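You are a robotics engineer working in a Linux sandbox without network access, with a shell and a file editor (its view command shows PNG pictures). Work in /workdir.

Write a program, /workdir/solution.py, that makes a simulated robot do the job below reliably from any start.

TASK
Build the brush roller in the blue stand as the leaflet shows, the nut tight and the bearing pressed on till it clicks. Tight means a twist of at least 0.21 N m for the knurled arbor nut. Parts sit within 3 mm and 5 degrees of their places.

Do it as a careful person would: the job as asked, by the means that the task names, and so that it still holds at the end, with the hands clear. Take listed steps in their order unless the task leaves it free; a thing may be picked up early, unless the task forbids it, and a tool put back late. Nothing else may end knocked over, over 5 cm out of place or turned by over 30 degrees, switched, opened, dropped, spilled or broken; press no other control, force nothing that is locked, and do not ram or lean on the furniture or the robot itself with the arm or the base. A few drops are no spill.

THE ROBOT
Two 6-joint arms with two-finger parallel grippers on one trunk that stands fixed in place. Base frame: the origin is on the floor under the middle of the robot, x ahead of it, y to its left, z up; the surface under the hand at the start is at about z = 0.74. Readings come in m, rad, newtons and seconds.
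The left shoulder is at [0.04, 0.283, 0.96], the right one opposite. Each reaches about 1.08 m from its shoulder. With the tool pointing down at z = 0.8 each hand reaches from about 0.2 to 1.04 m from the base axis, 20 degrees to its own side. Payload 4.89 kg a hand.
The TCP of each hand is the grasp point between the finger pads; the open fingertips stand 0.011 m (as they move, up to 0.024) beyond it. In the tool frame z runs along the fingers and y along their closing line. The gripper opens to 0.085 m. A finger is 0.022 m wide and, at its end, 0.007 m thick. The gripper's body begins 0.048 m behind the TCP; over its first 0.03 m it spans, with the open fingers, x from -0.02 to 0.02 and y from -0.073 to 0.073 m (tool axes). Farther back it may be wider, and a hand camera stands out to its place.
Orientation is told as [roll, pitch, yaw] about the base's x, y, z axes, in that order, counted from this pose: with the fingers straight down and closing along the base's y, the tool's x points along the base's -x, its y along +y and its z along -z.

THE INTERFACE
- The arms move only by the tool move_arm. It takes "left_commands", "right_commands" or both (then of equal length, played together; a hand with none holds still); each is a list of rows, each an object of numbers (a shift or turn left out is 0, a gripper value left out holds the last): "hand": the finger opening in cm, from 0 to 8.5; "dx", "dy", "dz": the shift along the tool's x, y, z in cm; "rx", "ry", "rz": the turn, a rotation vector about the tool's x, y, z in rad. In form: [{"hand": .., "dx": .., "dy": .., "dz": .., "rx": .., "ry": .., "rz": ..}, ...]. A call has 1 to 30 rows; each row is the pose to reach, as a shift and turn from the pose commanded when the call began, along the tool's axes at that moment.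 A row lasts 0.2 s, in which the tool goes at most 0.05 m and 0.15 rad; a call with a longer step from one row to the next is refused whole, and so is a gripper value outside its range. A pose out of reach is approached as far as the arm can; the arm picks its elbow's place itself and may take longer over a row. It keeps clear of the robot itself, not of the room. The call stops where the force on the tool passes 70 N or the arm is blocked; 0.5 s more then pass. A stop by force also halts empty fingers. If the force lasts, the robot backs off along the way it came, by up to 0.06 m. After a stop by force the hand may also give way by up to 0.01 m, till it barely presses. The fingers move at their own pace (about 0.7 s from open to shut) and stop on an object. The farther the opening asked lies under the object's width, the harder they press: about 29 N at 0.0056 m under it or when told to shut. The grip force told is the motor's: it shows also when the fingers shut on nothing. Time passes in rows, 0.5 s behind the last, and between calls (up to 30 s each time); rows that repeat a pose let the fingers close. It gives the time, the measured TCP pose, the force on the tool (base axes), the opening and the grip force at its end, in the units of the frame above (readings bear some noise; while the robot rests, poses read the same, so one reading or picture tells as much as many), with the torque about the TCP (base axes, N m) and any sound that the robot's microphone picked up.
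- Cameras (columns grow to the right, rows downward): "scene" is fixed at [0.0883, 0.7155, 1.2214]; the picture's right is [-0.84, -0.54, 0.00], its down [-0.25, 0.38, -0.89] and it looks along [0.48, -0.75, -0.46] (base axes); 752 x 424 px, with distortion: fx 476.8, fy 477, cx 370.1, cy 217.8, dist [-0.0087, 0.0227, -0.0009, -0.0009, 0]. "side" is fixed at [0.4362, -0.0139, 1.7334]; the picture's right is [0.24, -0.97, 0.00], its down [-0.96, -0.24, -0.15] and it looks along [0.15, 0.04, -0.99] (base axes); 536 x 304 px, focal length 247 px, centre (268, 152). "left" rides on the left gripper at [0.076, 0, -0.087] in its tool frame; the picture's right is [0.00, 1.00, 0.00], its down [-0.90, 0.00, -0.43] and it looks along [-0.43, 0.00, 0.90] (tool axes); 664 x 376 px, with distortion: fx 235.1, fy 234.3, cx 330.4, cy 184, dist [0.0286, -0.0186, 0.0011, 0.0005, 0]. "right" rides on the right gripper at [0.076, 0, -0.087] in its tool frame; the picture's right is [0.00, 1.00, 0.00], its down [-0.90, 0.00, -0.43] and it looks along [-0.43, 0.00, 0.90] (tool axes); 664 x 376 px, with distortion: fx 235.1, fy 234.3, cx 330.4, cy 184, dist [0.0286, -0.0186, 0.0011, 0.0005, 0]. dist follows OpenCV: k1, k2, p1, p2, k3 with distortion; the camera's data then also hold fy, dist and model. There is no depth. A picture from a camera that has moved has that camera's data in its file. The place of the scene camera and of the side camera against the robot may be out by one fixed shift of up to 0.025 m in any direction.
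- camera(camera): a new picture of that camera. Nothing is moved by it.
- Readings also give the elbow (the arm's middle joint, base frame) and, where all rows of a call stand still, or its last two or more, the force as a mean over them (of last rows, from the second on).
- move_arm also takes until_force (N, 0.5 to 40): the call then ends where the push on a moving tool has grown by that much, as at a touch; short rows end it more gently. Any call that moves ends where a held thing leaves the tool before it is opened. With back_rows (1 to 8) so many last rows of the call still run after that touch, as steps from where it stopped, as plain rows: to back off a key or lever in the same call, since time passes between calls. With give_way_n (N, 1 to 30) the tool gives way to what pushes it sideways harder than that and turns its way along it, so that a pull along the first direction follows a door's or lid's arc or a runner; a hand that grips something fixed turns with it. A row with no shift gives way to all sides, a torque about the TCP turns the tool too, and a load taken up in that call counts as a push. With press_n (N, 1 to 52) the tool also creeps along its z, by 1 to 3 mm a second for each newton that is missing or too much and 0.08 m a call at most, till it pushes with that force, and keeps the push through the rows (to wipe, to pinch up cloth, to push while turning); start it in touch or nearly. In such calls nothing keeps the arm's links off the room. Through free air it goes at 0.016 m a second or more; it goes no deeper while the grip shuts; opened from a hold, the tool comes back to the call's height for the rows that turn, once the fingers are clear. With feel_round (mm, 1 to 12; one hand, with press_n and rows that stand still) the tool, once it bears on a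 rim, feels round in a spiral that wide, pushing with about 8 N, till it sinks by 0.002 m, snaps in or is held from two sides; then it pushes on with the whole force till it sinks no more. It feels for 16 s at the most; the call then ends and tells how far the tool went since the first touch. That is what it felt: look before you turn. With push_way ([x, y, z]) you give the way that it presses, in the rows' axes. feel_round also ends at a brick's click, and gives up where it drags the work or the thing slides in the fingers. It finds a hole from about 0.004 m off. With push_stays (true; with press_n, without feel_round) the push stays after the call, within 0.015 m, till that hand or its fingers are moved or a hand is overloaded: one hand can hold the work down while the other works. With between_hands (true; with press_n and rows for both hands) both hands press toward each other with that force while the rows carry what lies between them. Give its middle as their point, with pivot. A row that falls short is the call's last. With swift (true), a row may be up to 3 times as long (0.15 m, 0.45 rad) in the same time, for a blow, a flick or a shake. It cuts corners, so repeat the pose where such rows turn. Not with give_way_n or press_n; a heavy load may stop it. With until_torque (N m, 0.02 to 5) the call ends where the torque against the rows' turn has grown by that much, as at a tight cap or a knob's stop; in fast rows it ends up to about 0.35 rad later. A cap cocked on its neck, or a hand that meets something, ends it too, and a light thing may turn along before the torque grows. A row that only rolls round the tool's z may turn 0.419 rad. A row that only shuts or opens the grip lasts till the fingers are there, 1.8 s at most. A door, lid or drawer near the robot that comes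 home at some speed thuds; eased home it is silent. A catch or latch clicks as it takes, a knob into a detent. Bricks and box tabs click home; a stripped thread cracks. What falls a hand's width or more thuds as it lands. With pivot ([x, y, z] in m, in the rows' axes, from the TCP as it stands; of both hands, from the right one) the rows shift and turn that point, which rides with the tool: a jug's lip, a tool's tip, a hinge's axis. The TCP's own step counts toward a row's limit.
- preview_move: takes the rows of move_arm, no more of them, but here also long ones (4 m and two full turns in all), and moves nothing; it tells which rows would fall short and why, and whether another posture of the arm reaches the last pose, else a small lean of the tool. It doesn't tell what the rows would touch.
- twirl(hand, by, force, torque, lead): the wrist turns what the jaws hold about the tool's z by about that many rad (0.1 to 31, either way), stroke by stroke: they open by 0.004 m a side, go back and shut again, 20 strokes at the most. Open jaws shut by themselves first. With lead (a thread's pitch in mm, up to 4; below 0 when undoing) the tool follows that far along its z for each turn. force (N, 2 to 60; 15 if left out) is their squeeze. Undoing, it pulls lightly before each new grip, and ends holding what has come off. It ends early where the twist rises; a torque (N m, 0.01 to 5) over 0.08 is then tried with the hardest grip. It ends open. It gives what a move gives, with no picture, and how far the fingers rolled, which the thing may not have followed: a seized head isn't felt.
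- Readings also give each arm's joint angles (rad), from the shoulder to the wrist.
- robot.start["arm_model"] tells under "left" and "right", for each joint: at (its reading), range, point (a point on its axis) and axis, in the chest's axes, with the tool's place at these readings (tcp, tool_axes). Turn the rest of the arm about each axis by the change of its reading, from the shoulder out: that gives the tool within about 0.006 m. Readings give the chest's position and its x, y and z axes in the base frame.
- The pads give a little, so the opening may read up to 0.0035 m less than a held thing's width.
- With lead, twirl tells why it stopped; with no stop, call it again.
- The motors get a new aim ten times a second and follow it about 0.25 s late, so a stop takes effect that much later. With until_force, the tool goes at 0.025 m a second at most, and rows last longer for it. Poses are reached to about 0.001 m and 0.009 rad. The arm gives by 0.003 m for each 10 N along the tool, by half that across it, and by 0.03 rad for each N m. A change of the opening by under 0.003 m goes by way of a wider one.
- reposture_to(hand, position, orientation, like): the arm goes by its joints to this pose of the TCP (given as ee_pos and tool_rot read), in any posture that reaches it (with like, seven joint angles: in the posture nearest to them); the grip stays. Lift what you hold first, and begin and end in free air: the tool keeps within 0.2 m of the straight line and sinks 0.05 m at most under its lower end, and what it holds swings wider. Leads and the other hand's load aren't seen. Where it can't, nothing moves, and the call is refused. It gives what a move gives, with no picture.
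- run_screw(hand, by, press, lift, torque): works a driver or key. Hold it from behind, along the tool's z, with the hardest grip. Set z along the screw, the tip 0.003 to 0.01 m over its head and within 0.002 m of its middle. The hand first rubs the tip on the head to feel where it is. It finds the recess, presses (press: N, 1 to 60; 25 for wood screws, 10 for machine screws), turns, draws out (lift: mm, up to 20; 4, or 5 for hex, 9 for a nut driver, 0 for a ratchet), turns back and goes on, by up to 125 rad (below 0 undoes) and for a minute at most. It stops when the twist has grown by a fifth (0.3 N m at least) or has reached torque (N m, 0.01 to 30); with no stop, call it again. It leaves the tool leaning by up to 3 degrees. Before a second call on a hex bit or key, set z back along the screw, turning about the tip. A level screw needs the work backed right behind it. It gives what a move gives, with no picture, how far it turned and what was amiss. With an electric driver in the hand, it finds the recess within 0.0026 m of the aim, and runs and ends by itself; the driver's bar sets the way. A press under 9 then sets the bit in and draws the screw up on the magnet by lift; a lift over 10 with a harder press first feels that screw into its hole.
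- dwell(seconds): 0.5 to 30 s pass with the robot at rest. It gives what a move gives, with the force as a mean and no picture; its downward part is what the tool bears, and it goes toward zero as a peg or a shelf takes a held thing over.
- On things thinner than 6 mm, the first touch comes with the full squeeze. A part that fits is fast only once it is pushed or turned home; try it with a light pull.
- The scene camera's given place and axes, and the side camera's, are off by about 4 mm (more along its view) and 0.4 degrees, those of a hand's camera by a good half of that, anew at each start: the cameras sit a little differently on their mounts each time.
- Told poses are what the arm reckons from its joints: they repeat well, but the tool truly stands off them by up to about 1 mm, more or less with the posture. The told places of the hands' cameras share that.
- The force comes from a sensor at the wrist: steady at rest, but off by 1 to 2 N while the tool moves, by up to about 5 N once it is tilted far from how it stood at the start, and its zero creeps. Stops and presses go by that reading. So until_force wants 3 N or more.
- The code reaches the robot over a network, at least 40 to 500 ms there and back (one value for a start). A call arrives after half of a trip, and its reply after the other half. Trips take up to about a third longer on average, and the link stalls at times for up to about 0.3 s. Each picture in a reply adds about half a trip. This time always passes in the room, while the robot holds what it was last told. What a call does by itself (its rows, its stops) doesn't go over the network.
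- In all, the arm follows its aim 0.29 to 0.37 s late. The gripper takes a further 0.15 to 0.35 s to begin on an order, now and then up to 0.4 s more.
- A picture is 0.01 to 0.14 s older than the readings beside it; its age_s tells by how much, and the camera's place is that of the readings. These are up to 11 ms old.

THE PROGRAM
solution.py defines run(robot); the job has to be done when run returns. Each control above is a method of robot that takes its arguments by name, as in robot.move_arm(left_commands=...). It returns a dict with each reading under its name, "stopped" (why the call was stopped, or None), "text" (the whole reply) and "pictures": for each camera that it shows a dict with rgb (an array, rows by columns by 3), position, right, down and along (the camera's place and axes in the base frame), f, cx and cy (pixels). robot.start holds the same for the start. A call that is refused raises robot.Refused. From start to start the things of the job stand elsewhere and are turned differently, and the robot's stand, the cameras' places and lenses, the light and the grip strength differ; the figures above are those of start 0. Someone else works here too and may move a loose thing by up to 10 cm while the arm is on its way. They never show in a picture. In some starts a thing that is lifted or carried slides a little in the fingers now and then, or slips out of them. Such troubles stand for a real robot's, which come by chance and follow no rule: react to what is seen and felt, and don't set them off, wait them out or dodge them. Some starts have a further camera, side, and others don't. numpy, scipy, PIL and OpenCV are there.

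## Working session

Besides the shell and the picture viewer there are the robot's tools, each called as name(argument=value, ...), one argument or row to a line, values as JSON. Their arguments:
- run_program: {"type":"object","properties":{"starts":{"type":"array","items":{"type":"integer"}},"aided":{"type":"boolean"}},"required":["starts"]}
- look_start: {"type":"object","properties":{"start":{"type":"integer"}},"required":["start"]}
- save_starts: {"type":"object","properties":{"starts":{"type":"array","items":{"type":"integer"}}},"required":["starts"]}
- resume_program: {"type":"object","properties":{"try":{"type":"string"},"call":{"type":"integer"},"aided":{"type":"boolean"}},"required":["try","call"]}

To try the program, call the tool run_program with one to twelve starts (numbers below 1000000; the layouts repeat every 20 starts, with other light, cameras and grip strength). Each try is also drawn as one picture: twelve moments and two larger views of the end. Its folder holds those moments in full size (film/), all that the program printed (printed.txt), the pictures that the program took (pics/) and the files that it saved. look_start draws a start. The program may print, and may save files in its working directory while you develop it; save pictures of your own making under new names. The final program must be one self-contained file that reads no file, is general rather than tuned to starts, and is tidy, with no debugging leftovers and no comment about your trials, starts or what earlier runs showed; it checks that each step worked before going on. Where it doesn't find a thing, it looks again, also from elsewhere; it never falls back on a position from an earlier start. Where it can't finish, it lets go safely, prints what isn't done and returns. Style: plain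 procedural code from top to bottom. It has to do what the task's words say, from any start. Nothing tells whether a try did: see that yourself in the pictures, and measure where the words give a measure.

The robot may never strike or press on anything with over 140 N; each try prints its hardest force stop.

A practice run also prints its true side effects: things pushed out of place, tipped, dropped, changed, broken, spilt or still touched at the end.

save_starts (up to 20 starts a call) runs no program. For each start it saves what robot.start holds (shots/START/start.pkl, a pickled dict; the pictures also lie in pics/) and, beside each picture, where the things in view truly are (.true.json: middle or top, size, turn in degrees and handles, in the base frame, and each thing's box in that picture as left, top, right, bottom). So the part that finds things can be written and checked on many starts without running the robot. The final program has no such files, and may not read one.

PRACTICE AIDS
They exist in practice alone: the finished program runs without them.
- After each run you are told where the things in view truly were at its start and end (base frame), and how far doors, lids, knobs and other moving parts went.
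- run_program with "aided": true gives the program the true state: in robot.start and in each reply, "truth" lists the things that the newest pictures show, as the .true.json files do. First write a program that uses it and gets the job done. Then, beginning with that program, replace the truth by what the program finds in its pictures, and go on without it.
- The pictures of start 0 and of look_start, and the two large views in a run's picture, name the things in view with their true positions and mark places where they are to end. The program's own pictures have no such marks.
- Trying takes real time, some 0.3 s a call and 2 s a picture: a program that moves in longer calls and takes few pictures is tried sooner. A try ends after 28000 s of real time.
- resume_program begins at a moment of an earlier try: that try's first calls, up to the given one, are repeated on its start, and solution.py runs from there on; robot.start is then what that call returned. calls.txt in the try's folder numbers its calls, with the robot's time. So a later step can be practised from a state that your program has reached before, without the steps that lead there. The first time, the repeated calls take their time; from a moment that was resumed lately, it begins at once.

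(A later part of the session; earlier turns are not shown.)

```bash
cd /workdir && awk '/put_on_bearing/{f=1} f' runs/013_start6/log.txt | head -40 | cut -c1-260; echo; awk '/put_on_bearing/{f=1} f' runs/013_start7/log.txt | head -30 | cut -c1-260
```

```text
 675.4  put_on_bearing ()
 675.4    fetch (bearing)
 678.2      #368 move_ r [705.1 -93.8 985. ] [ 0.2  0.1 -0.2] F [-0.2  0.1 -0.3] Tz 0.01 w 85.1 0.1  
 678.2      #369 PIC right
 678.2      take_in () -> (bearing[690.3 -93.  750. ]2.7)
 681.0      #370 move_ r [690.1 -92.7 984.4] [ 0.1  0.  -0.2] F [ 0.3 -0.3 -0.5] Tz 0.02 w 85.1 0.2  
 681.0      grip_part (right bearing[690.3 -93.  750. ]2.7)
 681.0        clear_yaw ([690.3 -93.  765.6] 0.046) -> (-0.01104 0.1047)
 683.1        #371 move_ r [689.6 -93.2 810.1] [ 0.1  0.3 -0.7] F [ 0.1 -0.2  0.3] Tz 0.03 w 46.4 0.2  
 683.1        #372 PIC right
 683.1        fit (bearing [690.3 -93.  750. ]) -> ([689.9 -93.1 750. ] R[0. 0. 0.] 5.999)
 683.1        unlikeness (bearing [689.9 -93.1 750. ]) -> 13.16
 683.1      grip_part -> False
 685.5      #373 move_ r [689.7 -93.1 984.9] [ 0.1  0.2 -0.7] F [-0.3 -0.1 -0.5] Tz 0.0 w 46.4 0.0  
 686.8      #374 move_ r [705.3 -92.7 985. ] [-0.4  0.   0. ] F [-0.2 -0.2 -0.1] Tz 0.02 w 85.1 0.1  
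 686.8      #375 PIC right
 686.8      take_in () -> (bearing[690.3 -93.3 750. ]2.8)
 689.7      #376 move_ r [690.4 -93.5 985.2] [-0.3  0.  -0.1] F [-0.1 -0.5  0.1] Tz 0.01 w 85.1 0.0  
 689.7      grip_part (right bearing[690.3 -93.3 750. ]2.8)
 689.7        clear_yaw ([690.3 -93.3 765.6] 0.046) -> (-0.0096 0.105)
 691.9        #377 move_ r [690.2 -92.7 810.3] [ 0.3  0.1 -0.5] F [ 0.  -0.6 -0.1] Tz 0.03 w 46.4 0.1  
 691.9        #378 PIC right
 691.9        fit (bearing [690.3 -93.3 750. ]) -> ([690.  -93.3 750. ] R[0. 0. 0.] 6.053)
 691.9        unlikeness (bearing [690.  -93.3 750. ]) -> 12.7
 691.9      grip_part -> False
 694.3      #379 move_ r [690.1 -92.8 984.8] [ 0.3  0.1 -0.6] F [ 0.4 -0.6 -0.5] Tz 0.0 w 46.4 0.0  
 696.3      #380 move_ r [705.5 -92.9 985.1] [-0.2 -0.2 -0.1] F [-0.6 -0.6 -0.3] Tz 0.02 w 85.1 0.0  
 696.3      #381 PIC right
 696.3      take_in () -> (bearing[690.  -93.3 750. ]2.7)
 699.2      #382 move_ r [690.2 -93.  985.4] [-0.2 -0.2 -0.1] F [ 0.5 -0.5 -0.3] Tz -0.02 w 85.1 0.0  
 699.2      grip_part (right bearing[690.  -93.3 750. ]2.7)
 699.2        clear_yaw ([690.  -93.3 765.6] 0.046) -> (-0.01003 0.1049)
 701.4        #383 move_ r [689.5 -93.1 810.1] [ 0.2  0.2 -0.5] F [-0.2 -0.3 -0.1] Tz 0.04 w 46.4 0.0  
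 701.4        #384 PIC right
 701.4        fit (bearing [690.  -93.3 750. ]) -> ([690.  -93.2 750. ] R[0. 0. 0.] 6.358)
 701.4        unlikeness (bearing [690.  -93.2 750. ]) -> 12.51
 701.4      grip_part -> False
 703.7      #385 move_ r [689.7 -93.6 985.3] [ 0.1  0.1 -0.4] F [ 0.3 -0.1 -0.6] Tz -0.01 w 46.4 0.1  
 705.7      #386 move_ r [705.  -93.  985.1] [0.1 0.1 0.1] F [ 0.2 -0.7 -0.3] Tz 0.02 w 85.1 0.1  
 705.7      #387 PIC right

 541.7  put_on_bearing ()
 541.7    fetch (bearing)
 544.6      #325 move_ r [ 677.8 -286.7  985.2] [ 0.  -0.1 -0.1] F [-0.2  0.5  0.5] Tz -0.01 w 85.1 0.2  
 544.6      #326 PIC right
 544.6      take_in () -> (bearing[ 663.3 -285.7  750. ]2.3)
 546.7      #327 move_ r [ 663.2 -285.8  984.7] [ 0.  -0.2 -0.1] F [0.4 0.  0.4] Tz 0.01 w 85.1 0.1  
 546.7      grip_part (right bearing[ 663.3 -285.7  750. ]2.3)
 546.7        clear_yaw ([ 663.3 -285.7  765.6] 0.046) -> (0.00098 1)
 548.6        #328 move_ r [ 662.6 -285.7  811.2] [ 0.  -0.1 -0.1] F [0.1 0.1 1. ] Tz 0.0 w 46.5 0.0  
 548.6        #329 PIC right
 548.6             TRUTH supply carton [1.075, -0.41, 0.79] yaw -94.0 tilt 0 [0.74, 0.84]
 548.6        fit (bearing [ 663.3 -285.7  750. ]) -> ([ 662.7 -285.4  750. ] R[0. 0. 0.] 5.223)
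 548.6        unlikeness (bearing [ 662.7 -285.4  750. ]) -> 12.4
 548.6      grip_part -> False
 550.6      #330 move_ r [ 662.7 -285.7  985.2] [ 0.  -0.1 -0.1] F [-0.2  0.2  0.1] Tz -0.01 w 46.5 0.1  
 551.7      #331 move_ r [ 678.3 -285.8  984.3] [ 0.   0.  -0.1] F [-0.4 -0.2  0.4] Tz -0.03 w 85.1 0.1  
 551.7      #332 PIC right
 551.7      take_in () -> (bearing[ 663.3 -285.7  750. ]2.5)
 553.7      #333 move_ r [ 663.1 -285.4  985. ] [ 0.  -0.1 -0.1] F [ 0.  -0.3  0.3] Tz 0.0 w 85.1 0.0  
 553.7      grip_part (right bearing[ 663.3 -285.7  750. ]2.5)
 553.7        clear_yaw ([ 663.3 -285.7  765.6] 0.046) -> (0.00198 1)
 555.7        #334 move_ r [ 662.6 -286.6  811. ] [ 0.   0.2 -0.1] F [0.4 0.2 0.7] Tz -0.01 w 46.5 0.0  
 555.7        #335 PIC right
 555.7        fit (bearing [ 663.3 -285.7  750. ]) -> ([ 662.8 -285.3  750. ] R[0. 0. 0.] 5.455)
 555.7        unlikeness (bearing [ 662.8 -285.3  750. ]) -> 11.93
 555.7      grip_part -> False
 557.7      #336 move_ r [ 662.7 -285.8  984.5] [ 0.   0.2 -0.1] F [0.5 0.  0.4] Tz 0.0 w 46.5 0.0  
 559.4      #337 move_ r [ 678.  -285.8  985.4] [0.  0.2 0.4] F [-0.2 -0.3  0.5] Tz -0.02 w 85.1 0.0  
 559.4      #338 PIC right
 559.4      take_in () -> (bearing[ 663.3 -285.7  750. ]1.9)
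```

```bash
cd /workdir && ls runs/013_start6/pics | head -8; cat runs/013_start6/pics/003_right.json | head -c 600; echo; for s in 6 7; do awk '/put_on_ring/{f=1} /put_on_bearing/{f=0} f' runs/013_start$s/log.txt | grep -E "fit|unlike|TRUTH|clear_yaw|until_force|heard|put_on|twist" | grep -v "carton\|leaflet" | cut -c1-150 | sed 's/  */ /g'; done | head -260
```

```text
000_left.json
000_left.png
000_right.json
000_right.png
000_scene.json
000_scene.png
000_side.json
000_side.png
{"position": [0.4244, -0.2196, 1.1465], "right": [-0.0005, 1.0, -0.0011], "down": [0.9027, 0.0009, 0.4304], "along": [0.4303, -0.0008, -0.9027], "f": 235.1, "cx": 330.4, "cy": 184.0, "fy": 234.3, "dist": [0.0286, -0.0186, 0.0011, 0.0005, 0], "model": "radial", "age_s": 0.092}
 113.4 put_on_ring (flange)
 122.4 clear_yaw ([502. -23. 764.5] 0.056) -> (0.00304 0.04515)
 124.9 fit (flange [502. -23. 750.7]) -> ([502.4 -23.3 750.7] R[0. 0. 0.] 3.552)
 124.9 unlikeness (flange [502.4 -23.3 750.7]) -> 2.718
 128.5 #71 move_ r [502.3 -23.1 764.5] [0.2 0.1 0.2] F [ 0. -0.2 -0.1] Tz 0.0 w 56.0 0.0 {'until_force': 7} 
 128.5 fit (flange [502.4 -23.3 750.7]) -> ([502.2 -23.4 750.7] R[0. 0. 0.] 3.064)
 128.5 unlikeness (flange [502.2 -23.4 750.7]) -> 5.161
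 135.9 TRUTH arbor flange [0.645, 0.101, 0.97] yaw -121.0 tilt 0 [0.965, 0.976]
 135.9 fit (tip [599.8 100.2 758. ]) -> ([599.5 100.2 758. ] R[0. 0. 0.] 5.024)
 135.9 fit (flange [644.6 100.4 975.1]) -> ([645.8 100.2 975.1] R[0.1 0.1 0.2] 4.845)
 135.9 fit (flange [644.6 100.4 975.1]) -> ([644.4 100.3 977.7] R[0.1 1.2 0.2] 5.149)
 143.1 #78 move_ r [599.7 100.4 930.8] [-0.1 -1.1 -0.2] F [-0.5 0. -1. ] Tz 0.0 w 41.9 32.2 {'until_force': 4} 
 148.0 #79 move_ r [599.3 100. 893.9] [-0.1 -1.1 -0.2] F [ 0. -0.3 -1.2] Tz 0.02 w 41.9 32.4 {'until_force': 4} 
 153.2 TRUTH arbor flange [0.6, 0.1, 0.803] yaw -122.0 tilt 0 [0.798, 0.809]
 153.2 fit (flange [599.8 100.2 869. ]) -> ([599.8 100.2 901.4] R[0. 0. 0.] 3.158)
 153.2 put_on_ring (steel brush)
 159.4 clear_yaw ([ 441.3 -321.3 762.2] 0.069) -> (0.004983 0.03112)
 161.8 fit (steel brush [ 441.3 -321.3 761. ]) -> ([ 442. -321.8 761. ] R[0. 0. 0.] 5.425)
 161.8 unlikeness (steel brush [ 442. -321.8 761. ]) -> 0.9892
 165.4 #89 move_ r [ 442. -321.8 762.7] [ 0.1 -0.1 0.4] F [ 0.1 -0.1 -0.3] Tz 0.02 w 69.1 0.1 {'until_force': 7} 
 165.4 fit (steel brush [ 442. -321.8 761. ]) -> ([ 441.4 -321.8 761. ] R[0. 0. 0.] 5.062)
 165.4 unlikeness (steel brush [ 441.4 -321.8 761. ]) -> 0.8559
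 174.4 TRUTH steel wheel brush [0.645, 0.1, 0.977] yaw 100.0 tilt 1 [0.966, 0.988]
 174.4 fit (tip [599.8 100.2 758. ]) -> ([599.4 100.3 758. ] R[0. 0. 0.] 4.987)
 174.4 fit (steel brush [644.2 100.4 987.9]) -> ([644.1 100.5 987.9] R[-0.1 0.1 0. ] 4.773)
 174.4 fit (steel brush [644.2 100.4 987.9]) -> ([643.4 100.5 988.9] R[-0.1 0.1 0. ] 4.799)
 181.6 #96 move_ r [600.8 100.4 930.3] [-0.1 0.2 -0.1] F [-0.7 -0.3 -0.8] Tz 0.02 w 54.0 32.3 {'until_force': 4} 
 186.6 #97 move_ r [600.2 100.3 893.6] [-0.1 0.1 -0.1] F [ 0.2 -0.6 -0.8] Tz 0.02 w 54.0 32.1 {'until_force': 4} 
 191.8 TRUTH arbor flange [0.6, 0.101, 0.803] yaw -122.0 tilt 0 [0.798, 0.809]
 191.8 TRUTH steel wheel brush [0.6, 0.101, 0.819] yaw 103.0 tilt 0 [0.809, 0.83]
 191.8 fit (steel brush [599.8 100.2 869. ]) -> ([599.8 100.2 935.4] R[0. 0. 0.] 3.455)
 191.8 put_on_ring (spacer)
 201.9 clear_yaw ([695.3 178.3 766. ] 0.042) -> (-0.267 0.02004)
 205.2 fit (spacer [695.3 178.3 750.7]) -> ([695.2 178.6 750.7] R[0. 0. 0.] 6.309)
 205.2 unlikeness (spacer [695.2 178.6 750.7]) -> 0.3031
 208.8 #109 move_ l [695.2 178. 766.1] [ 0. 0.2 -15.4] F [ 0.5 -0.7 0.4] Tz 0.0 w 42.5 0.1 {'until_force': 7} 
 208.8 fit (spacer [695.2 178.6 750.7]) -> ([695. 178.7 750.7] R[0. 0. 0.] 5.96)
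 208.8 unlikeness (spacer [695. 178.7 750.7]) -> 0.4956
 216.1 TRUTH spacer ring [0.646, 0.101, 0.969] yaw -70.0 tilt 0 [0.963, 0.974]
 216.1 fit (tip [600. 100.5 758. ]) -> ([599.8 100.7 758. ] R[0. 0. 0.] 5.028)
 216.1 fit (spacer [644.7 100.4 974. ]) -> ([645.5 100.7 974. ] R[-0.2 -0.1 -0.2] 4.359)
 216.1 fit (spacer [644.7 100.4 974. ]) -> ([646.7 100.7 972.3] R[-0.2 -3.9 -0.2] 4.523)
 223.5 #117 move_ l [599.4 100.6 932.9] [0.1 0.2 0.3] F [ 1.3 -0.7 0. ] Tz 0.0 w 27.5 32.6 {'until_force': 4} 
 228.6 #118 move_ l [599.4 100.5 893.9] [-0.3 -0.1 -0.2] F [ 0.1 -0.1 -0.5] Tz 0.0 w 27.5 32.7 {'until_force': 4} 
 233.2 TRUTH spacer ring [0.6, 0.1, 0.835] yaw -78.0 tilt 0 [0.83, 0.841]
 233.2 fit (spacer [600. 100.5 869. ]) -> ([600. 100.5 838.4] R[0. 0. 0.] 4.066)
 233.2 put_on_ring (brass brush)
 238.8 clear_yaw ([753.7 95.7 762.2] 0.069) -> (0.04 0.02587)
 241.2 fit (brass brush [753.7 95.7 761. ]) -> ([753.1 95.8 761. ] R[0. 0. 0.] 6.567)
 241.2 unlikeness (brass brush [753.1 95.8 761. ]) -> 1.149
 244.7 #128 move_ l [753.9 96.3 762.6] [0.1 0. 2.5] F [ 0.3 -0.5 0.4] Tz 0.0 w 69.1 0.1 {'until_force': 7} 
 244.7 fit (brass brush [753.1 95.8 761. ]) -> ([753.6 95.8 761. ] R[0. 0. 0.] 6.038)
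 244.7 unlikeness (brass brush [753.6 95.8 761. ]) -> 0.7322
 251.8 TRUTH brass wheel brush [0.645, 0.101, 0.977] yaw 124.0 tilt 0 [0.967, 0.988]
 251.8 fit (tip [600. 100.5 758. ]) -> ([599.8 100.4 758. ] R[0. 0. 0.] 5.272)
 251.8 fit (brass brush [644.2 101. 987.6]) -> ([644. 101.1 987.6] R[-0.1 -0.2 -0. ] 5.498)
 251.8 fit (brass brush [644.2 101. 987.6]) -> ([643.2 101.2 988.9] R[-0.1 -2.1 0. ] 5.772)
 259.0 #135 move_ l [600.6 100.5 930.7] [ 0. -0.2 0. ] F [ 0.3 -0.5 -0.6] Tz -0.01 w 54.0 33.1 {'until_force': 4} 
 263.9 #136 move_ l [600.6 100.3 893.7] [ 0. -0.2 0. ] F [ 0.7 -0.2 -0.4] Tz -0.01 w 54.0 32.7 {'until_force': 4} 
 269.2 TRUTH brass wheel brush [0.6, 0.1, 0.851] yaw 124.0 tilt 0 [0.841, 0.862]
 269.2 fit (brass brush [600. 100.5 869. ]) -> ([600. 100.5 859.6] R[0. 0. 0.] 4.111)
 269.2 put_on_ring (spacer)
 275.1 clear_yaw ([743.7 301.3 766. ] 0.042) -> (0.023 0.02934)
 277.2 TRUTH bench bin [1.025, 0.61, 0.77] yaw -87.0 tilt 0 [0.74, 0.8]
 277.2 fit (spacer [743.7 301.3 750.7]) -> ([742.9 301.7 750.7] R[0. 0. 0.] 6.473)
 277.2 unlikeness (spacer [742.9 301.7 750.7]) -> 0.2391
 281.1 #146 move_ l [742.3 301.2 765.5] [-0.1 0. 1.3] F [ 0.4 -0.2 0.7] Tz 0.0 w 41.9 0.1 {'until_force': 7} 
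 281.1 fit (spacer [742.9 301.7 750.7]) -> ([743.1 301.4 750.7] R[0. 0. 0.] 6)
 281.1 unlikeness (spacer [743.1 301.4 750.7]) -> 0.4287
 288.3 TRUTH spacer ring [0.647, 0.1, 0.97] yaw 81.0 tilt 0 [0.964, 0.975]
 288.3 fit (tip [600. 100.5 758. ]) -> ([599.5 100.7 758. ] R[0. 0. 0.] 5.228)
 288.3 fit (spacer [646. 100.2 974.7]) -> ([646.3 100.6 974.7] R[-0. 0.3 0.2] 4.109)
 288.3 fit (spacer [646. 100.2 974.7]) -> ([647.9 100.5 972.1] R[ 0. -2.8 0.2] 4.23)
 295.7 #153 move_ l [598.5 100.5 932.3] [ 0. 0.1 -0.3] F [0.5 0.5 0.1] Tz 0.0 w 27.5 32.7 {'until_force': 4} 
 300.9 #154 move_ l [598.5 100.4 894.1] [0. 0.1 0.2] F [0.1 0.3 0.4] Tz 0.0 w 27.5 33.1 {'until_force': 4} 
 306.2 TRUTH spacer ring [0.6, 0.1, 0.867] yaw 78.0 tilt 0 [0.862, 0.872]
 306.2 fit (spacer [600. 100.5 869. ]) -> ([600. 100.5 871. ] R[0. 0. 0.] 4.126)
 306.2 put_on_ring (nylon brush)
 315.5 clear_yaw ([ 508.7 -147.7 762.2] 0.069) -> (-0.0106 0.09846)
 317.9 fit (nylon brush [ 508.7 -147.7 761. ]) -> ([ 508.6 -148.4 761. ] R[0. 0. 0.] 4.896)
 317.9 unlikeness (nylon brush [ 508.6 -148.4 761. ]) -> 0.5044
 321.3 #165 move_ r [ 508.4 -148.3 762.4] [ 0.1 0. -0.6] F [ 0.3 -0.3 -0.3] Tz 0.03 w 69.1 0.0 {'until_force': 7} 
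 321.3 fit (nylon brush [ 508.6 -148.4 761. ]) -> ([ 508.8 -148.2 761. ] R[0. 0. 0.] 4.307)
 321.3 unlikeness (nylon brush [ 508.8 -148.2 761. ]) -> 0.576
 329.3 TRUTH nylon wheel brush [0.646, 0.1, 0.978] yaw -147.0 tilt 0 [0.967, 0.989]
 329.3 fit (tip [599.8 100.2 758. ]) -> ([599.6 100.2 758. ] R[0. 0. 0.] 5.117)
 329.3 fit (nylon brush [645.4 100.5 987.9]) -> ([645.3 100.4 987.9] R[-0.1 -0.2 -0.1] 4.708)
 329.3 fit (nylon brush [645.4 100.5 987.9]) -> ([645.3 100.4 988.1] R[-0.1 -2.1 -0.1] 4.827)
 336.4 #172 move_ r [599.5 100.4 930.7] [-0.1 -0.2 -0.1] F [ 0.1 -0.5 -0.6] Tz 0.01 w 54.0 32.6 {'until_force': 4} 
 341.4 #173 move_ r [599.5 100.1 894.4] [-0.1 -0.2 -0.1] F [-0.5 -0.2 0.3] Tz 0.02 w 54.0 32.7 {'until_force': 4} stopped in row 20 (right hand)
 346.7 TRUTH nylon wheel brush [0.6, 0.1, 0.883] yaw -147.0 tilt 0 [0.872, 0.893]
 346.7 fit (nylon brush [599.8 100.2 869. ]) -> ([599.8 100.2 891.1] R[0. 0. 0.] 4.442)
 346.7 put_on_ring (flange)
 355.7 clear_yaw ([568. 398. 764.5] 0.056) -> (0.02296 0.101)
 358.1 fit (flange [568. 398. 750.7]) -> ([568. 398. 750.7] R[0. 0. 0.] 4.4)
 358.1 unlikeness (flange [568. 398. 750.7]) -> 0.6899
 361.6 #184 move_ l [568.1 397.8 764.7] [ 0.2 -0.2 1.3] F [0.2 0.1 0.3] Tz 0.0 w 55.6 0.0 {'until_force': 7} 
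 361.6 fit (flange [568. 398. 750.7]) -> ([568.2 398.1 750.7] R[0. 0. 0.] 3.851)
 361.6 unlikeness (flange [568.2 398.1 750.7]) -> 1.397
 369.3 TRUTH arbor flange [0.645, 0.101, 0.971] yaw 87.0 tilt 0 [0.966, 0.977]
 369.3 fit (tip [600. 100.5 758. ]) -> ([599.5 100.8 758. ] R[0. 0. 0.] 5.276)
 369.3 fit (flange [645.3 100.1 976.5]) -> ([645. 100.9 976.5] R[-0.1 -0.1 -0.1] 5.067)
 369.3 fit (flange [645.3 100.1 976.5]) -> ([644.7 100.9 976.8] R[-0.1 -1.3 -0.1] 5.143)
 378.5 #191 move_ l [600.1 100. 917.9] [ 0. -0.1 -0.1] F [ 0.2 -0.3 0.7] Tz 0.0 w 41.9 32.3 {'until_force': 4} stopped in row 28 (left hand): 
 383.5 TRUTH arbor flange [0.6, 0.1, 0.899] yaw 87.0 tilt 0 [0.893, 0.904]
 383.5 fit (flange [600. 100.5 869. ]) -> ([600. 100.5 904.9] R[0. 0. 0.] 4.771)
 383.5 put_on_nut ()
 392.8 clear_yaw ([ 808.3 -314. 765.5] 0.047) -> (-0.03802 1)
 395.0 fit (nut [ 808.3 -314. 754. ]) -> ([ 808.9 -314.6 754. ] R[0. 0. 0.] 5.244)
 395.0 unlikeness (nut [ 808.9 -314.6 754. ]) -> 0.3248
 398.4 #202 move_ r [ 808.9 -314.5 765.1] [-0.2 0. -2. ] F [-0.4 0. 0.2] Tz 0.01 w 47.2 0.1 {'until_force': 7} 
 398.4 fit (nut [ 808.9 -314.6 754. ]) -> ([ 808.9 -314.6 754. ] R[0. 0. 0.] 5.152)
 398.4 unlikeness (nut [ 808.9 -314.6 754. ]) -> 0.8908
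 406.0 TRUTH knurled arbor nut [0.646, 0.101, 0.973] yaw -92.0 tilt 1 [0.966, 0.98]
 406.0 fit (tip [599.8 100.2 758. ]) -> ([599.6 100.4 758. ] R[0. 0. 0.] 5.184)
 406.0 fit (nut [645.9 100.4 979.9]) -> ([646.3 100.9 979.9] R[ 0.3 0.2 -0.3] 5)
 406.0 fit (nut [645.9 100.4 979.9]) -> ([647.4 100.7 978.2] R[ 0.3 -2.1 -0.3] 5.105)
 413.0 #209 move_ r [600.3 99.9 941.3] [-0.1 -0.1 0.1] F [-0.8 -0.3 -0.3] Tz 0.0 w 32.8 33.0 {'until_force': 4} stopped in row 17 (right hand):
 536.2 twist () -> 0.1633
 540.2 twist () -> 0.18
 544.3 twist () -> 0.21
 548.3 twist () -> 0.2567
 552.4 twist () -> 0.2467
 563.1 twist () -> 0.2167
 567.2 twist () -> 0.2
 571.5 twist () -> 0.1867
 580.1 twist () -> 0.21
 584.2 twist () -> 0.25
 588.4 twist () -> 0.2633
 592.4 twist () -> 0.2767
 596.5 twist () -> 0.27
 600.5 twist () -> 0.2667
 604.7 twist () -> 0.2567
 608.8 twist () -> 0.2467
 612.9 twist () -> 0.2367
 625.2 twist () -> 0.2333
 629.3 twist () -> 0.2767
 633.3 twist () -> 0.2967
 637.3 twist () -> 0.3233
 641.4 twist () -> 0.3267
 645.5 twist () -> 0.2667
 649.5 twist () -> 0.27
 653.6 twist () -> 0.2633
 657.6 twist () -> 0.25
 664.8 twist () -> 0.2633
 668.8 twist () -> 0.3333
 675.4 TRUTH steel wheel brush [0.6, 0.1, 0.819] yaw 88.0 tilt 0 [0.809, 0.83]
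 675.4 TRUTH nylon wheel brush [0.6, 0.1, 0.882] yaw 179.0 tilt 0 [0.872, 0.893]
 675.4 TRUTH arbor flange [0.6, 0.1, 0.898] yaw 50.0 tilt 0 [0.893, 0.904]
 675.4 TRUTH knurled arbor nut [0.6, 0.1, 0.911] yaw -146.0 tilt 0 [0.904, 0.918]
 675.4 fit (nut [599.8 100.2 869. ]) -> ([599.8 100.2 917.2] R[0. 0. 0.] 4.686)
 99.9 put_on_ring (flange)
 104.1 clear_yaw ([825.7 205.7 764.5] 0.056) -> (-0.003 0.03432)
 106.3 fit (flange [825.7 205.7 750.7]) -> ([825.7 206.3 750.7] R[0. 0. 0.] 3.468)
 106.3 unlikeness (flange [825.7 206.3 750.7]) -> 3.334
 109.2 #70 move_ l [824.9 205.9 763.9] [0. 0.2 0. ] F [-0.1 0.3 -0.1] Tz 0.01 w 56.0 0.0 {'until_force': 7} 
 109.2 fit (flange [825.7 206.3 750.7]) -> ([825.7 206.4 750.7] R[0. 0. 0.] 2.892)
 109.2 unlikeness (flange [825.7 206.4 750.7]) -> 6.131
 115.4 TRUTH arbor flange [0.696, 0.101, 0.971] yaw 119.0 tilt 0 [0.965, 0.976]
 115.4 fit (tip [650.3 100.2 758. ]) -> ([649.4 100. 758. ] R[0. 0. 0.] 4.522)
 115.4 fit (flange [695.8 100.5 976.8]) -> ([695.6 101.1 976.8] R[0. 0.1 0. ] 4.508)
 115.4 fit (flange [695.8 100.5 976.8]) -> ([695.3 101.2 978.1] R[0. 1.3 0. ] 4.559)
 121.9 #77 move_ l [649.1 99.9 931.1] [0.1 0.1 0. ] F [-0.3 0.7 -0.8] Tz 0.02 w 42.0 33.1 {'until_force': 4} 
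 126.6 #78 move_ l [649.2 99.5 893.7] [0.1 0.2 0. ] F [-0.4 0.4 -1.3] Tz 0.02 w 42.0 32.9 {'until_force': 4} 
 131.2 TRUTH arbor flange [0.65, 0.1, 0.803] yaw 117.0 tilt 0 [0.798, 0.809]
 131.2 fit (flange [650.3 100.2 869. ]) -> ([650.3 100.2 900.8] R[0. 0. 0.] 2.773)
 131.2 put_on_ring (steel brush)
 135.3 clear_yaw ([727. 92.3 762.2] 0.069) -> (-3.176 0.01432)
 140.9 fit (steel brush [727. 92.3 761. ]) -> ([728. 92.4 761. ] R[0. 0. 0.] 4.449)
 140.9 unlikeness (steel brush [728. 92.4 761. ]) -> 0.9204
 144.0 #90 move_ l [727.9 92.1 762.5] [ 0.2 0. 178.1] F [-0.4 0.5 -0.3] Tz 0.01 w 69.2 0.0 {'until_force': 7} 
 144.0 fit (steel brush [728. 92.4 761. ]) -> ([728.2 92.7 761. ] R[0. 0. 0.] 4.071)
 144.0 unlikeness (steel brush [728.2 92.7 761. ]) -> 2.375
 153.0 TRUTH steel wheel brush [0.695, 0.1, 0.978] yaw -126.0 tilt 1 [0.967, 0.989]
 153.0 fit (tip [650.3 100.2 758. ]) -> ([649.6 99.8 758. ] R[0. 0. 0.] 4.167)
 153.0 fit (steel brush [694.1 99.4 988.3]) -> ([694.8 100.1 988.3] R[ 0.1 -0.4 0.1] 3.776)
 153.0 fit (steel brush [694.1 99.4 988.3]) -> ([693.5 100.1 990. ] R[ 0.1 -0.4 0.1] 3.86)
 159.5 #99 move_ l [649.3 98.9 931. ] [-0.2 -0.1 0.1] F [-0.7 1.1 -0.8] Tz 0.02 w 54.3 32.7 {'until_force': 4} 
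 164.2 #100 move_ l [649.1 99.2 894.2] [-0.2 -0.1 0.1] F [-0.1 0.8 -0.5] Tz 0.01 w 54.3 32.9 {'until_force': 4} 
 169.1 TRUTH steel wheel brush [0.65, 0.1, 0.819] yaw -123.0 tilt 0 [0.809, 0.83]
 169.1 fit (steel brush [650.3 100.2 869. ]) -> ([650.3 100.2 914.2] R[0. 0. 0.] 2.706)
 169.1 put_on_ring (spacer)
 174.2 clear_yaw ([822. 292.3 766. ] 0.042) -> (0.00802 0.05636)
 176.2 TRUTH bench bin [1.075, 0.61, 0.77] yaw -87.0 tilt 0 [0.74, 0.8]
 176.2 fit (spacer [822. 292.3 750.7]) -> ([821.7 292.2 750.7] R[0. 0. 0.] 5.043)
 176.2 unlikeness (spacer [821.7 292.2 750.7]) -> 0.3906
 179.2 #110 move_ l [821.8 292. 765.8] [0.1 0.1 0.1] F [-0.2 0.9 0.3] Tz 0.01 w 42.3 0.1 {'until_force': 7} 
 179.2 fit (spacer [821.7 292.2 750.7]) -> ([821.7 292.6 750.7] R[0. 0. 0.] 5.172)
 179.2 unlikeness (spacer [821.7 292.6 750.7]) -> 0.4696
 186.0 TRUTH spacer ring [0.695, 0.101, 0.969] yaw 35.0 tilt 0 [0.964, 0.974]
 186.0 fit (tip [650.3 100.2 758. ]) -> ([649.6 99.8 758. ] R[0. 0. 0.] 4.068)
 186.0 fit (spacer [694.8 100.3 974.7]) -> ([694.7 100.9 974.7] R[0.1 0.1 0.3] 3.544)
 186.0 fit (spacer [694.8 100.3 974.7]) -> ([696.5 100.9 971.8] R[ 0.1 -3.7 0.3] 3.677)
 192.8 #117 move_ l [649.7 99.2 932.8] [ 0. 0. -0.2] F [-0.4 0.9 0. ] Tz 0.01 w 28.0 32.9 {'until_force': 4} 
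 197.7 #118 move_ l [649.4 99.4 893.7] [ 0.1 0.1 -0.2] F [-0.6 0.7 -0.1] Tz 0.02 w 28.0 32.5 {'until_force': 4} 
 202.2 TRUTH spacer ring [0.65, 0.1, 0.835] yaw 39.0 tilt 0 [0.83, 0.841]
 202.2 fit (spacer [650.3 100.2 869. ]) -> ([650.3 100.2 838.4] R[0. 0. 0.] 3.164)
 202.2 put_on_ring (brass brush)
 206.8 clear_yaw ([820.7 5.3 762.2] 0.069) -> (-0.04102 0.05554)
 209.0 fit (brass brush [820.7 5.3 761. ]) -> ([820.9 5.1 761. ] R[0. 0. 0.] 5.51)
 209.0 unlikeness (brass brush [820.9 5.1 761. ]) -> 1.486
 212.0 #128 move_ l [820.4 5.3 762.3] [ 0.1 0. -2.2] F [-0.2 0.6 0. ] Tz 0.02 w 69.2 0.1 {'until_force': 7} 
 212.0 fit (brass brush [820.9 5.1 761. ]) -> ([820.7 5.4 761. ] R[0. 0. 0.] 4.799)
 212.0 unlikeness (brass brush [820.7 5.4 761. ]) -> 1.175
 218.1 TRUTH brass wheel brush [0.696, 0.1, 0.977] yaw 20.0 tilt 0 [0.967, 0.988]
 218.1 fit (tip [650.3 100.2 758. ]) -> ([649.4 100. 758. ] R[0. 0. 0.] 4.027)
 218.1 fit (brass brush [695.5 100.6 988.3]) -> ([695.4 100.8 988.3] R[-0.3 -0.1 -0.2] 5.053)
 218.1 fit (brass brush [695.5 100.6 988.3]) -> ([694.8 100.8 989.2] R[-0.3 -1.6 -0.2] 5.25)
 224.7 #135 move_ l [649.5 99.8 931. ] [ 0.1 0.1 -0.2] F [-0.3 1.1 -0.6] Tz 0.02 w 54.9 33.0 {'until_force': 4} 
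 229.3 #136 move_ l [649.5 99.8 894. ] [0.1 0.1 0.3] F [ 0. 0.7 -0.4] Tz 0.0 w 54.9 32.7 {'until_force': 4} 
 233.3 TRUTH brass wheel brush [0.65, 0.1, 0.851] yaw 20.0 tilt 0 [0.841, 0.862]
 233.3 fit (brass brush [650.3 100.2 869. ]) -> ([650.3 100.2 858.9] R[0. 0. 0.] 3.897)
 233.3 put_on_ring (spacer)
 238.9 clear_yaw ([729.7 434.3 766. ] 0.042) -> (0.02496 0.09108)
 241.5 TRUTH spacer ring [0.739, 0.49, 0.745] yaw -65.0 tilt 0 [0.74, 0.751]
 241.5 fit (spacer [729.7 434.3 750.7]) -> ([726.8 427.7 750.7] R[0. 0. 0.] 1.213)
 250.4 clear_yaw ([738.7 490.3 766. ] 0.042) -> (-0.00098 0.1195)
 252.5 fit (spacer [738.7 490.3 750.7]) -> ([738.1 490.6 750.7] R[0. 0. 0.] 5.368)
 252.5 unlikeness (spacer [738.1 490.6 750.7]) -> 0.3701
 255.4 #154 move_ l [738.2 490.5 766.2] [0. 0.2 0.1] F [-0.1 0.9 0.1] Tz 0.0 w 42.3 0.1 {'until_force': 7} 
 255.4 fit (spacer [738.1 490.6 750.7]) -> ([738.3 490.7 750.7] R[0. 0. 0.] 5.381)
 255.4 unlikeness (spacer [738.3 490.7 750.7]) -> 0.4051
 262.3 TRUTH spacer ring [0.695, 0.1, 0.969] yaw -66.0 tilt 0 [0.964, 0.974]
 262.3 fit (tip [650.3 100.2 758. ]) -> ([649.7 99.7 758. ] R[0. 0. 0.] 4.127)
 262.3 fit (spacer [693.6 99.9 974. ]) -> ([694.5 100.6 974. ] R[-0. -0.2 -0.1] 3.528)
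 262.3 fit (spacer [693.6 99.9 974. ]) -> ([695.8 100.6 972.1] R[ 0. -4. -0.1] 3.625)
 269.1 #161 move_ l [648.8 99.2 932.8] [ 0. -0.2 -0.1] F [-0.4 0.9 -0.2] Tz 0.01 w 27.7 32.8 {'until_force': 4} 
 274.1 #162 move_ l [648.6 99.2 893.2] [ 0. -0.2 -0.1] F [-0.1 0.8 -0.1] Tz 0.0 w 27.7 33.2 {'until_force': 4} 
 278.6 TRUTH spacer ring [0.65, 0.1, 0.867] yaw -67.0 tilt 0 [0.862, 0.872]
 278.6 fit (spacer [650.3 100.2 869. ]) -> ([650.3 100.2 870.4] R[0. 0. 0.] 3.17)
 278.6 put_on_ring (nylon brush)
 287.1 clear_yaw ([592. -69.3 762.2] 0.069) -> (-0.02996 0.06507)
 289.3 fit (nylon brush [592. -69.3 761. ]) -> ([591.3 -69.2 761. ] R[0. 0. 0.] 4.81)
 289.3 unlikeness (nylon brush [591.3 -69.2 761. ]) -> 1.198
 292.5 #173 move_ r [591. -69.7 762.2] [ 0. 0.2 -1.8] F [ 0. -0.2 0.7] Tz 0.02 w 69.2 0.0 {'until_force': 7} 
 292.5 fit (nylon brush [591.3 -69.2 761. ]) -> ([591.3 -68.9 761. ] R[0. 0. 0.] 4.179)
 292.5 unlikeness (nylon brush [591.3 -68.9 761. ]) -> 1.21
 298.8 TRUTH nylon wheel brush [0.695, 0.1, 0.979] yaw -68.0 tilt 1 [0.968, 0.99]
 298.8 fit (tip [650.8 99.7 758. ]) -> ([649.7 99.4 758. ] R[0. 0. 0.] 4.045)
 298.8 fit (nylon brush [694.5 99.7 988.8]) -> ([694.9 100.1 988.8] R[ 0. -0.3 0.2] 3.895)
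 298.8 fit (nylon brush [694.5 99.7 988.8]) -> ([693.6 100.3 990.6] R[-0. -1.4 0.2] 4.084)
 305.4 #180 move_ r [648.7 99.3 930.8] [ 0. -0.3 0.2] F [-0.3 0.2 0.1] Tz 0.01 w 54.9 32.5 {'until_force': 4} 
 310.1 #181 move_ r [649.1 99.5 894.4] [ 0. -0.3 0.2] F [ 0.1 -0.6 -0.2] Tz 0.02 w 54.9 32.9 {'until_force': 4} 
 314.8 TRUTH nylon wheel brush [0.65, 0.099, 0.883] yaw -68.0 tilt 0 [0.872, 0.893]
 314.8 fit (nylon brush [650.8 99.7 869. ]) -> ([650.8 99.7 889.8] R[0. 0. 0.] 3.997)
 314.8 put_on_ring (flange)
 322.9 clear_yaw ([610.3 383.7 764.5] 0.056) -> (-0.02102 0.09752)
 325.0 fit (flange [610.3 383.7 750.7]) -> ([609.9 384.3 750.7] R[0. 0. 0.] 3.886)
 325.0 unlikeness (flange [609.9 384.3 750.7]) -> 1.457
 328.0 #192 move_ l [609.8 384.1 764.4] [-0.2 0.1 -0.9] F [-0.5 0.5 0.2] Tz 0.0 w 56.3 0.1 {'until_force': 7} 
 328.0 fit (flange [609.9 384.3 750.7]) -> ([610.2 384.4 750.7] R[0. 0. 0.] 3.266)
 328.0 unlikeness (flange [610.2 384.4 750.7]) -> 4.506
 335.1 TRUTH arbor flange [0.695, 0.1, 0.971] yaw 101.0 tilt 0 [0.966, 0.977]
 335.1 fit (tip [650.3 100.2 758. ]) -> ([649.4 100.1 758. ] R[0. 0. 0.] 4.487)
 335.1 fit (flange [694.6 99.8 976.6]) -> ([694.6 100.4 976.6] R[-0.1 -0.1 -0.3] 4.539)
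 335.1 fit (flange [694.6 99.8 976.6]) -> ([694.8 100.4 976.4] R[-0.1 -1.6 -0.3] 4.597)
 343.5 #199 move_ l [649. 99.2 917.5] [-0.1 -0.1 0.2] F [-0.2 0.8 0.2] Tz 0.0 w 41.2 32.8 {'until_force': 4} stopped in row 28 (left hand): 
 347.3 TRUTH arbor flange [0.65, 0.099, 0.899] yaw 101.0 tilt 0 [0.893, 0.904]
 347.3 fit (flange [650.3 100.2 869. ]) -> ([650.3 100.2 904. ] R[0. 0. 0.] 4.224)
 347.3 put_on_nut ()
```

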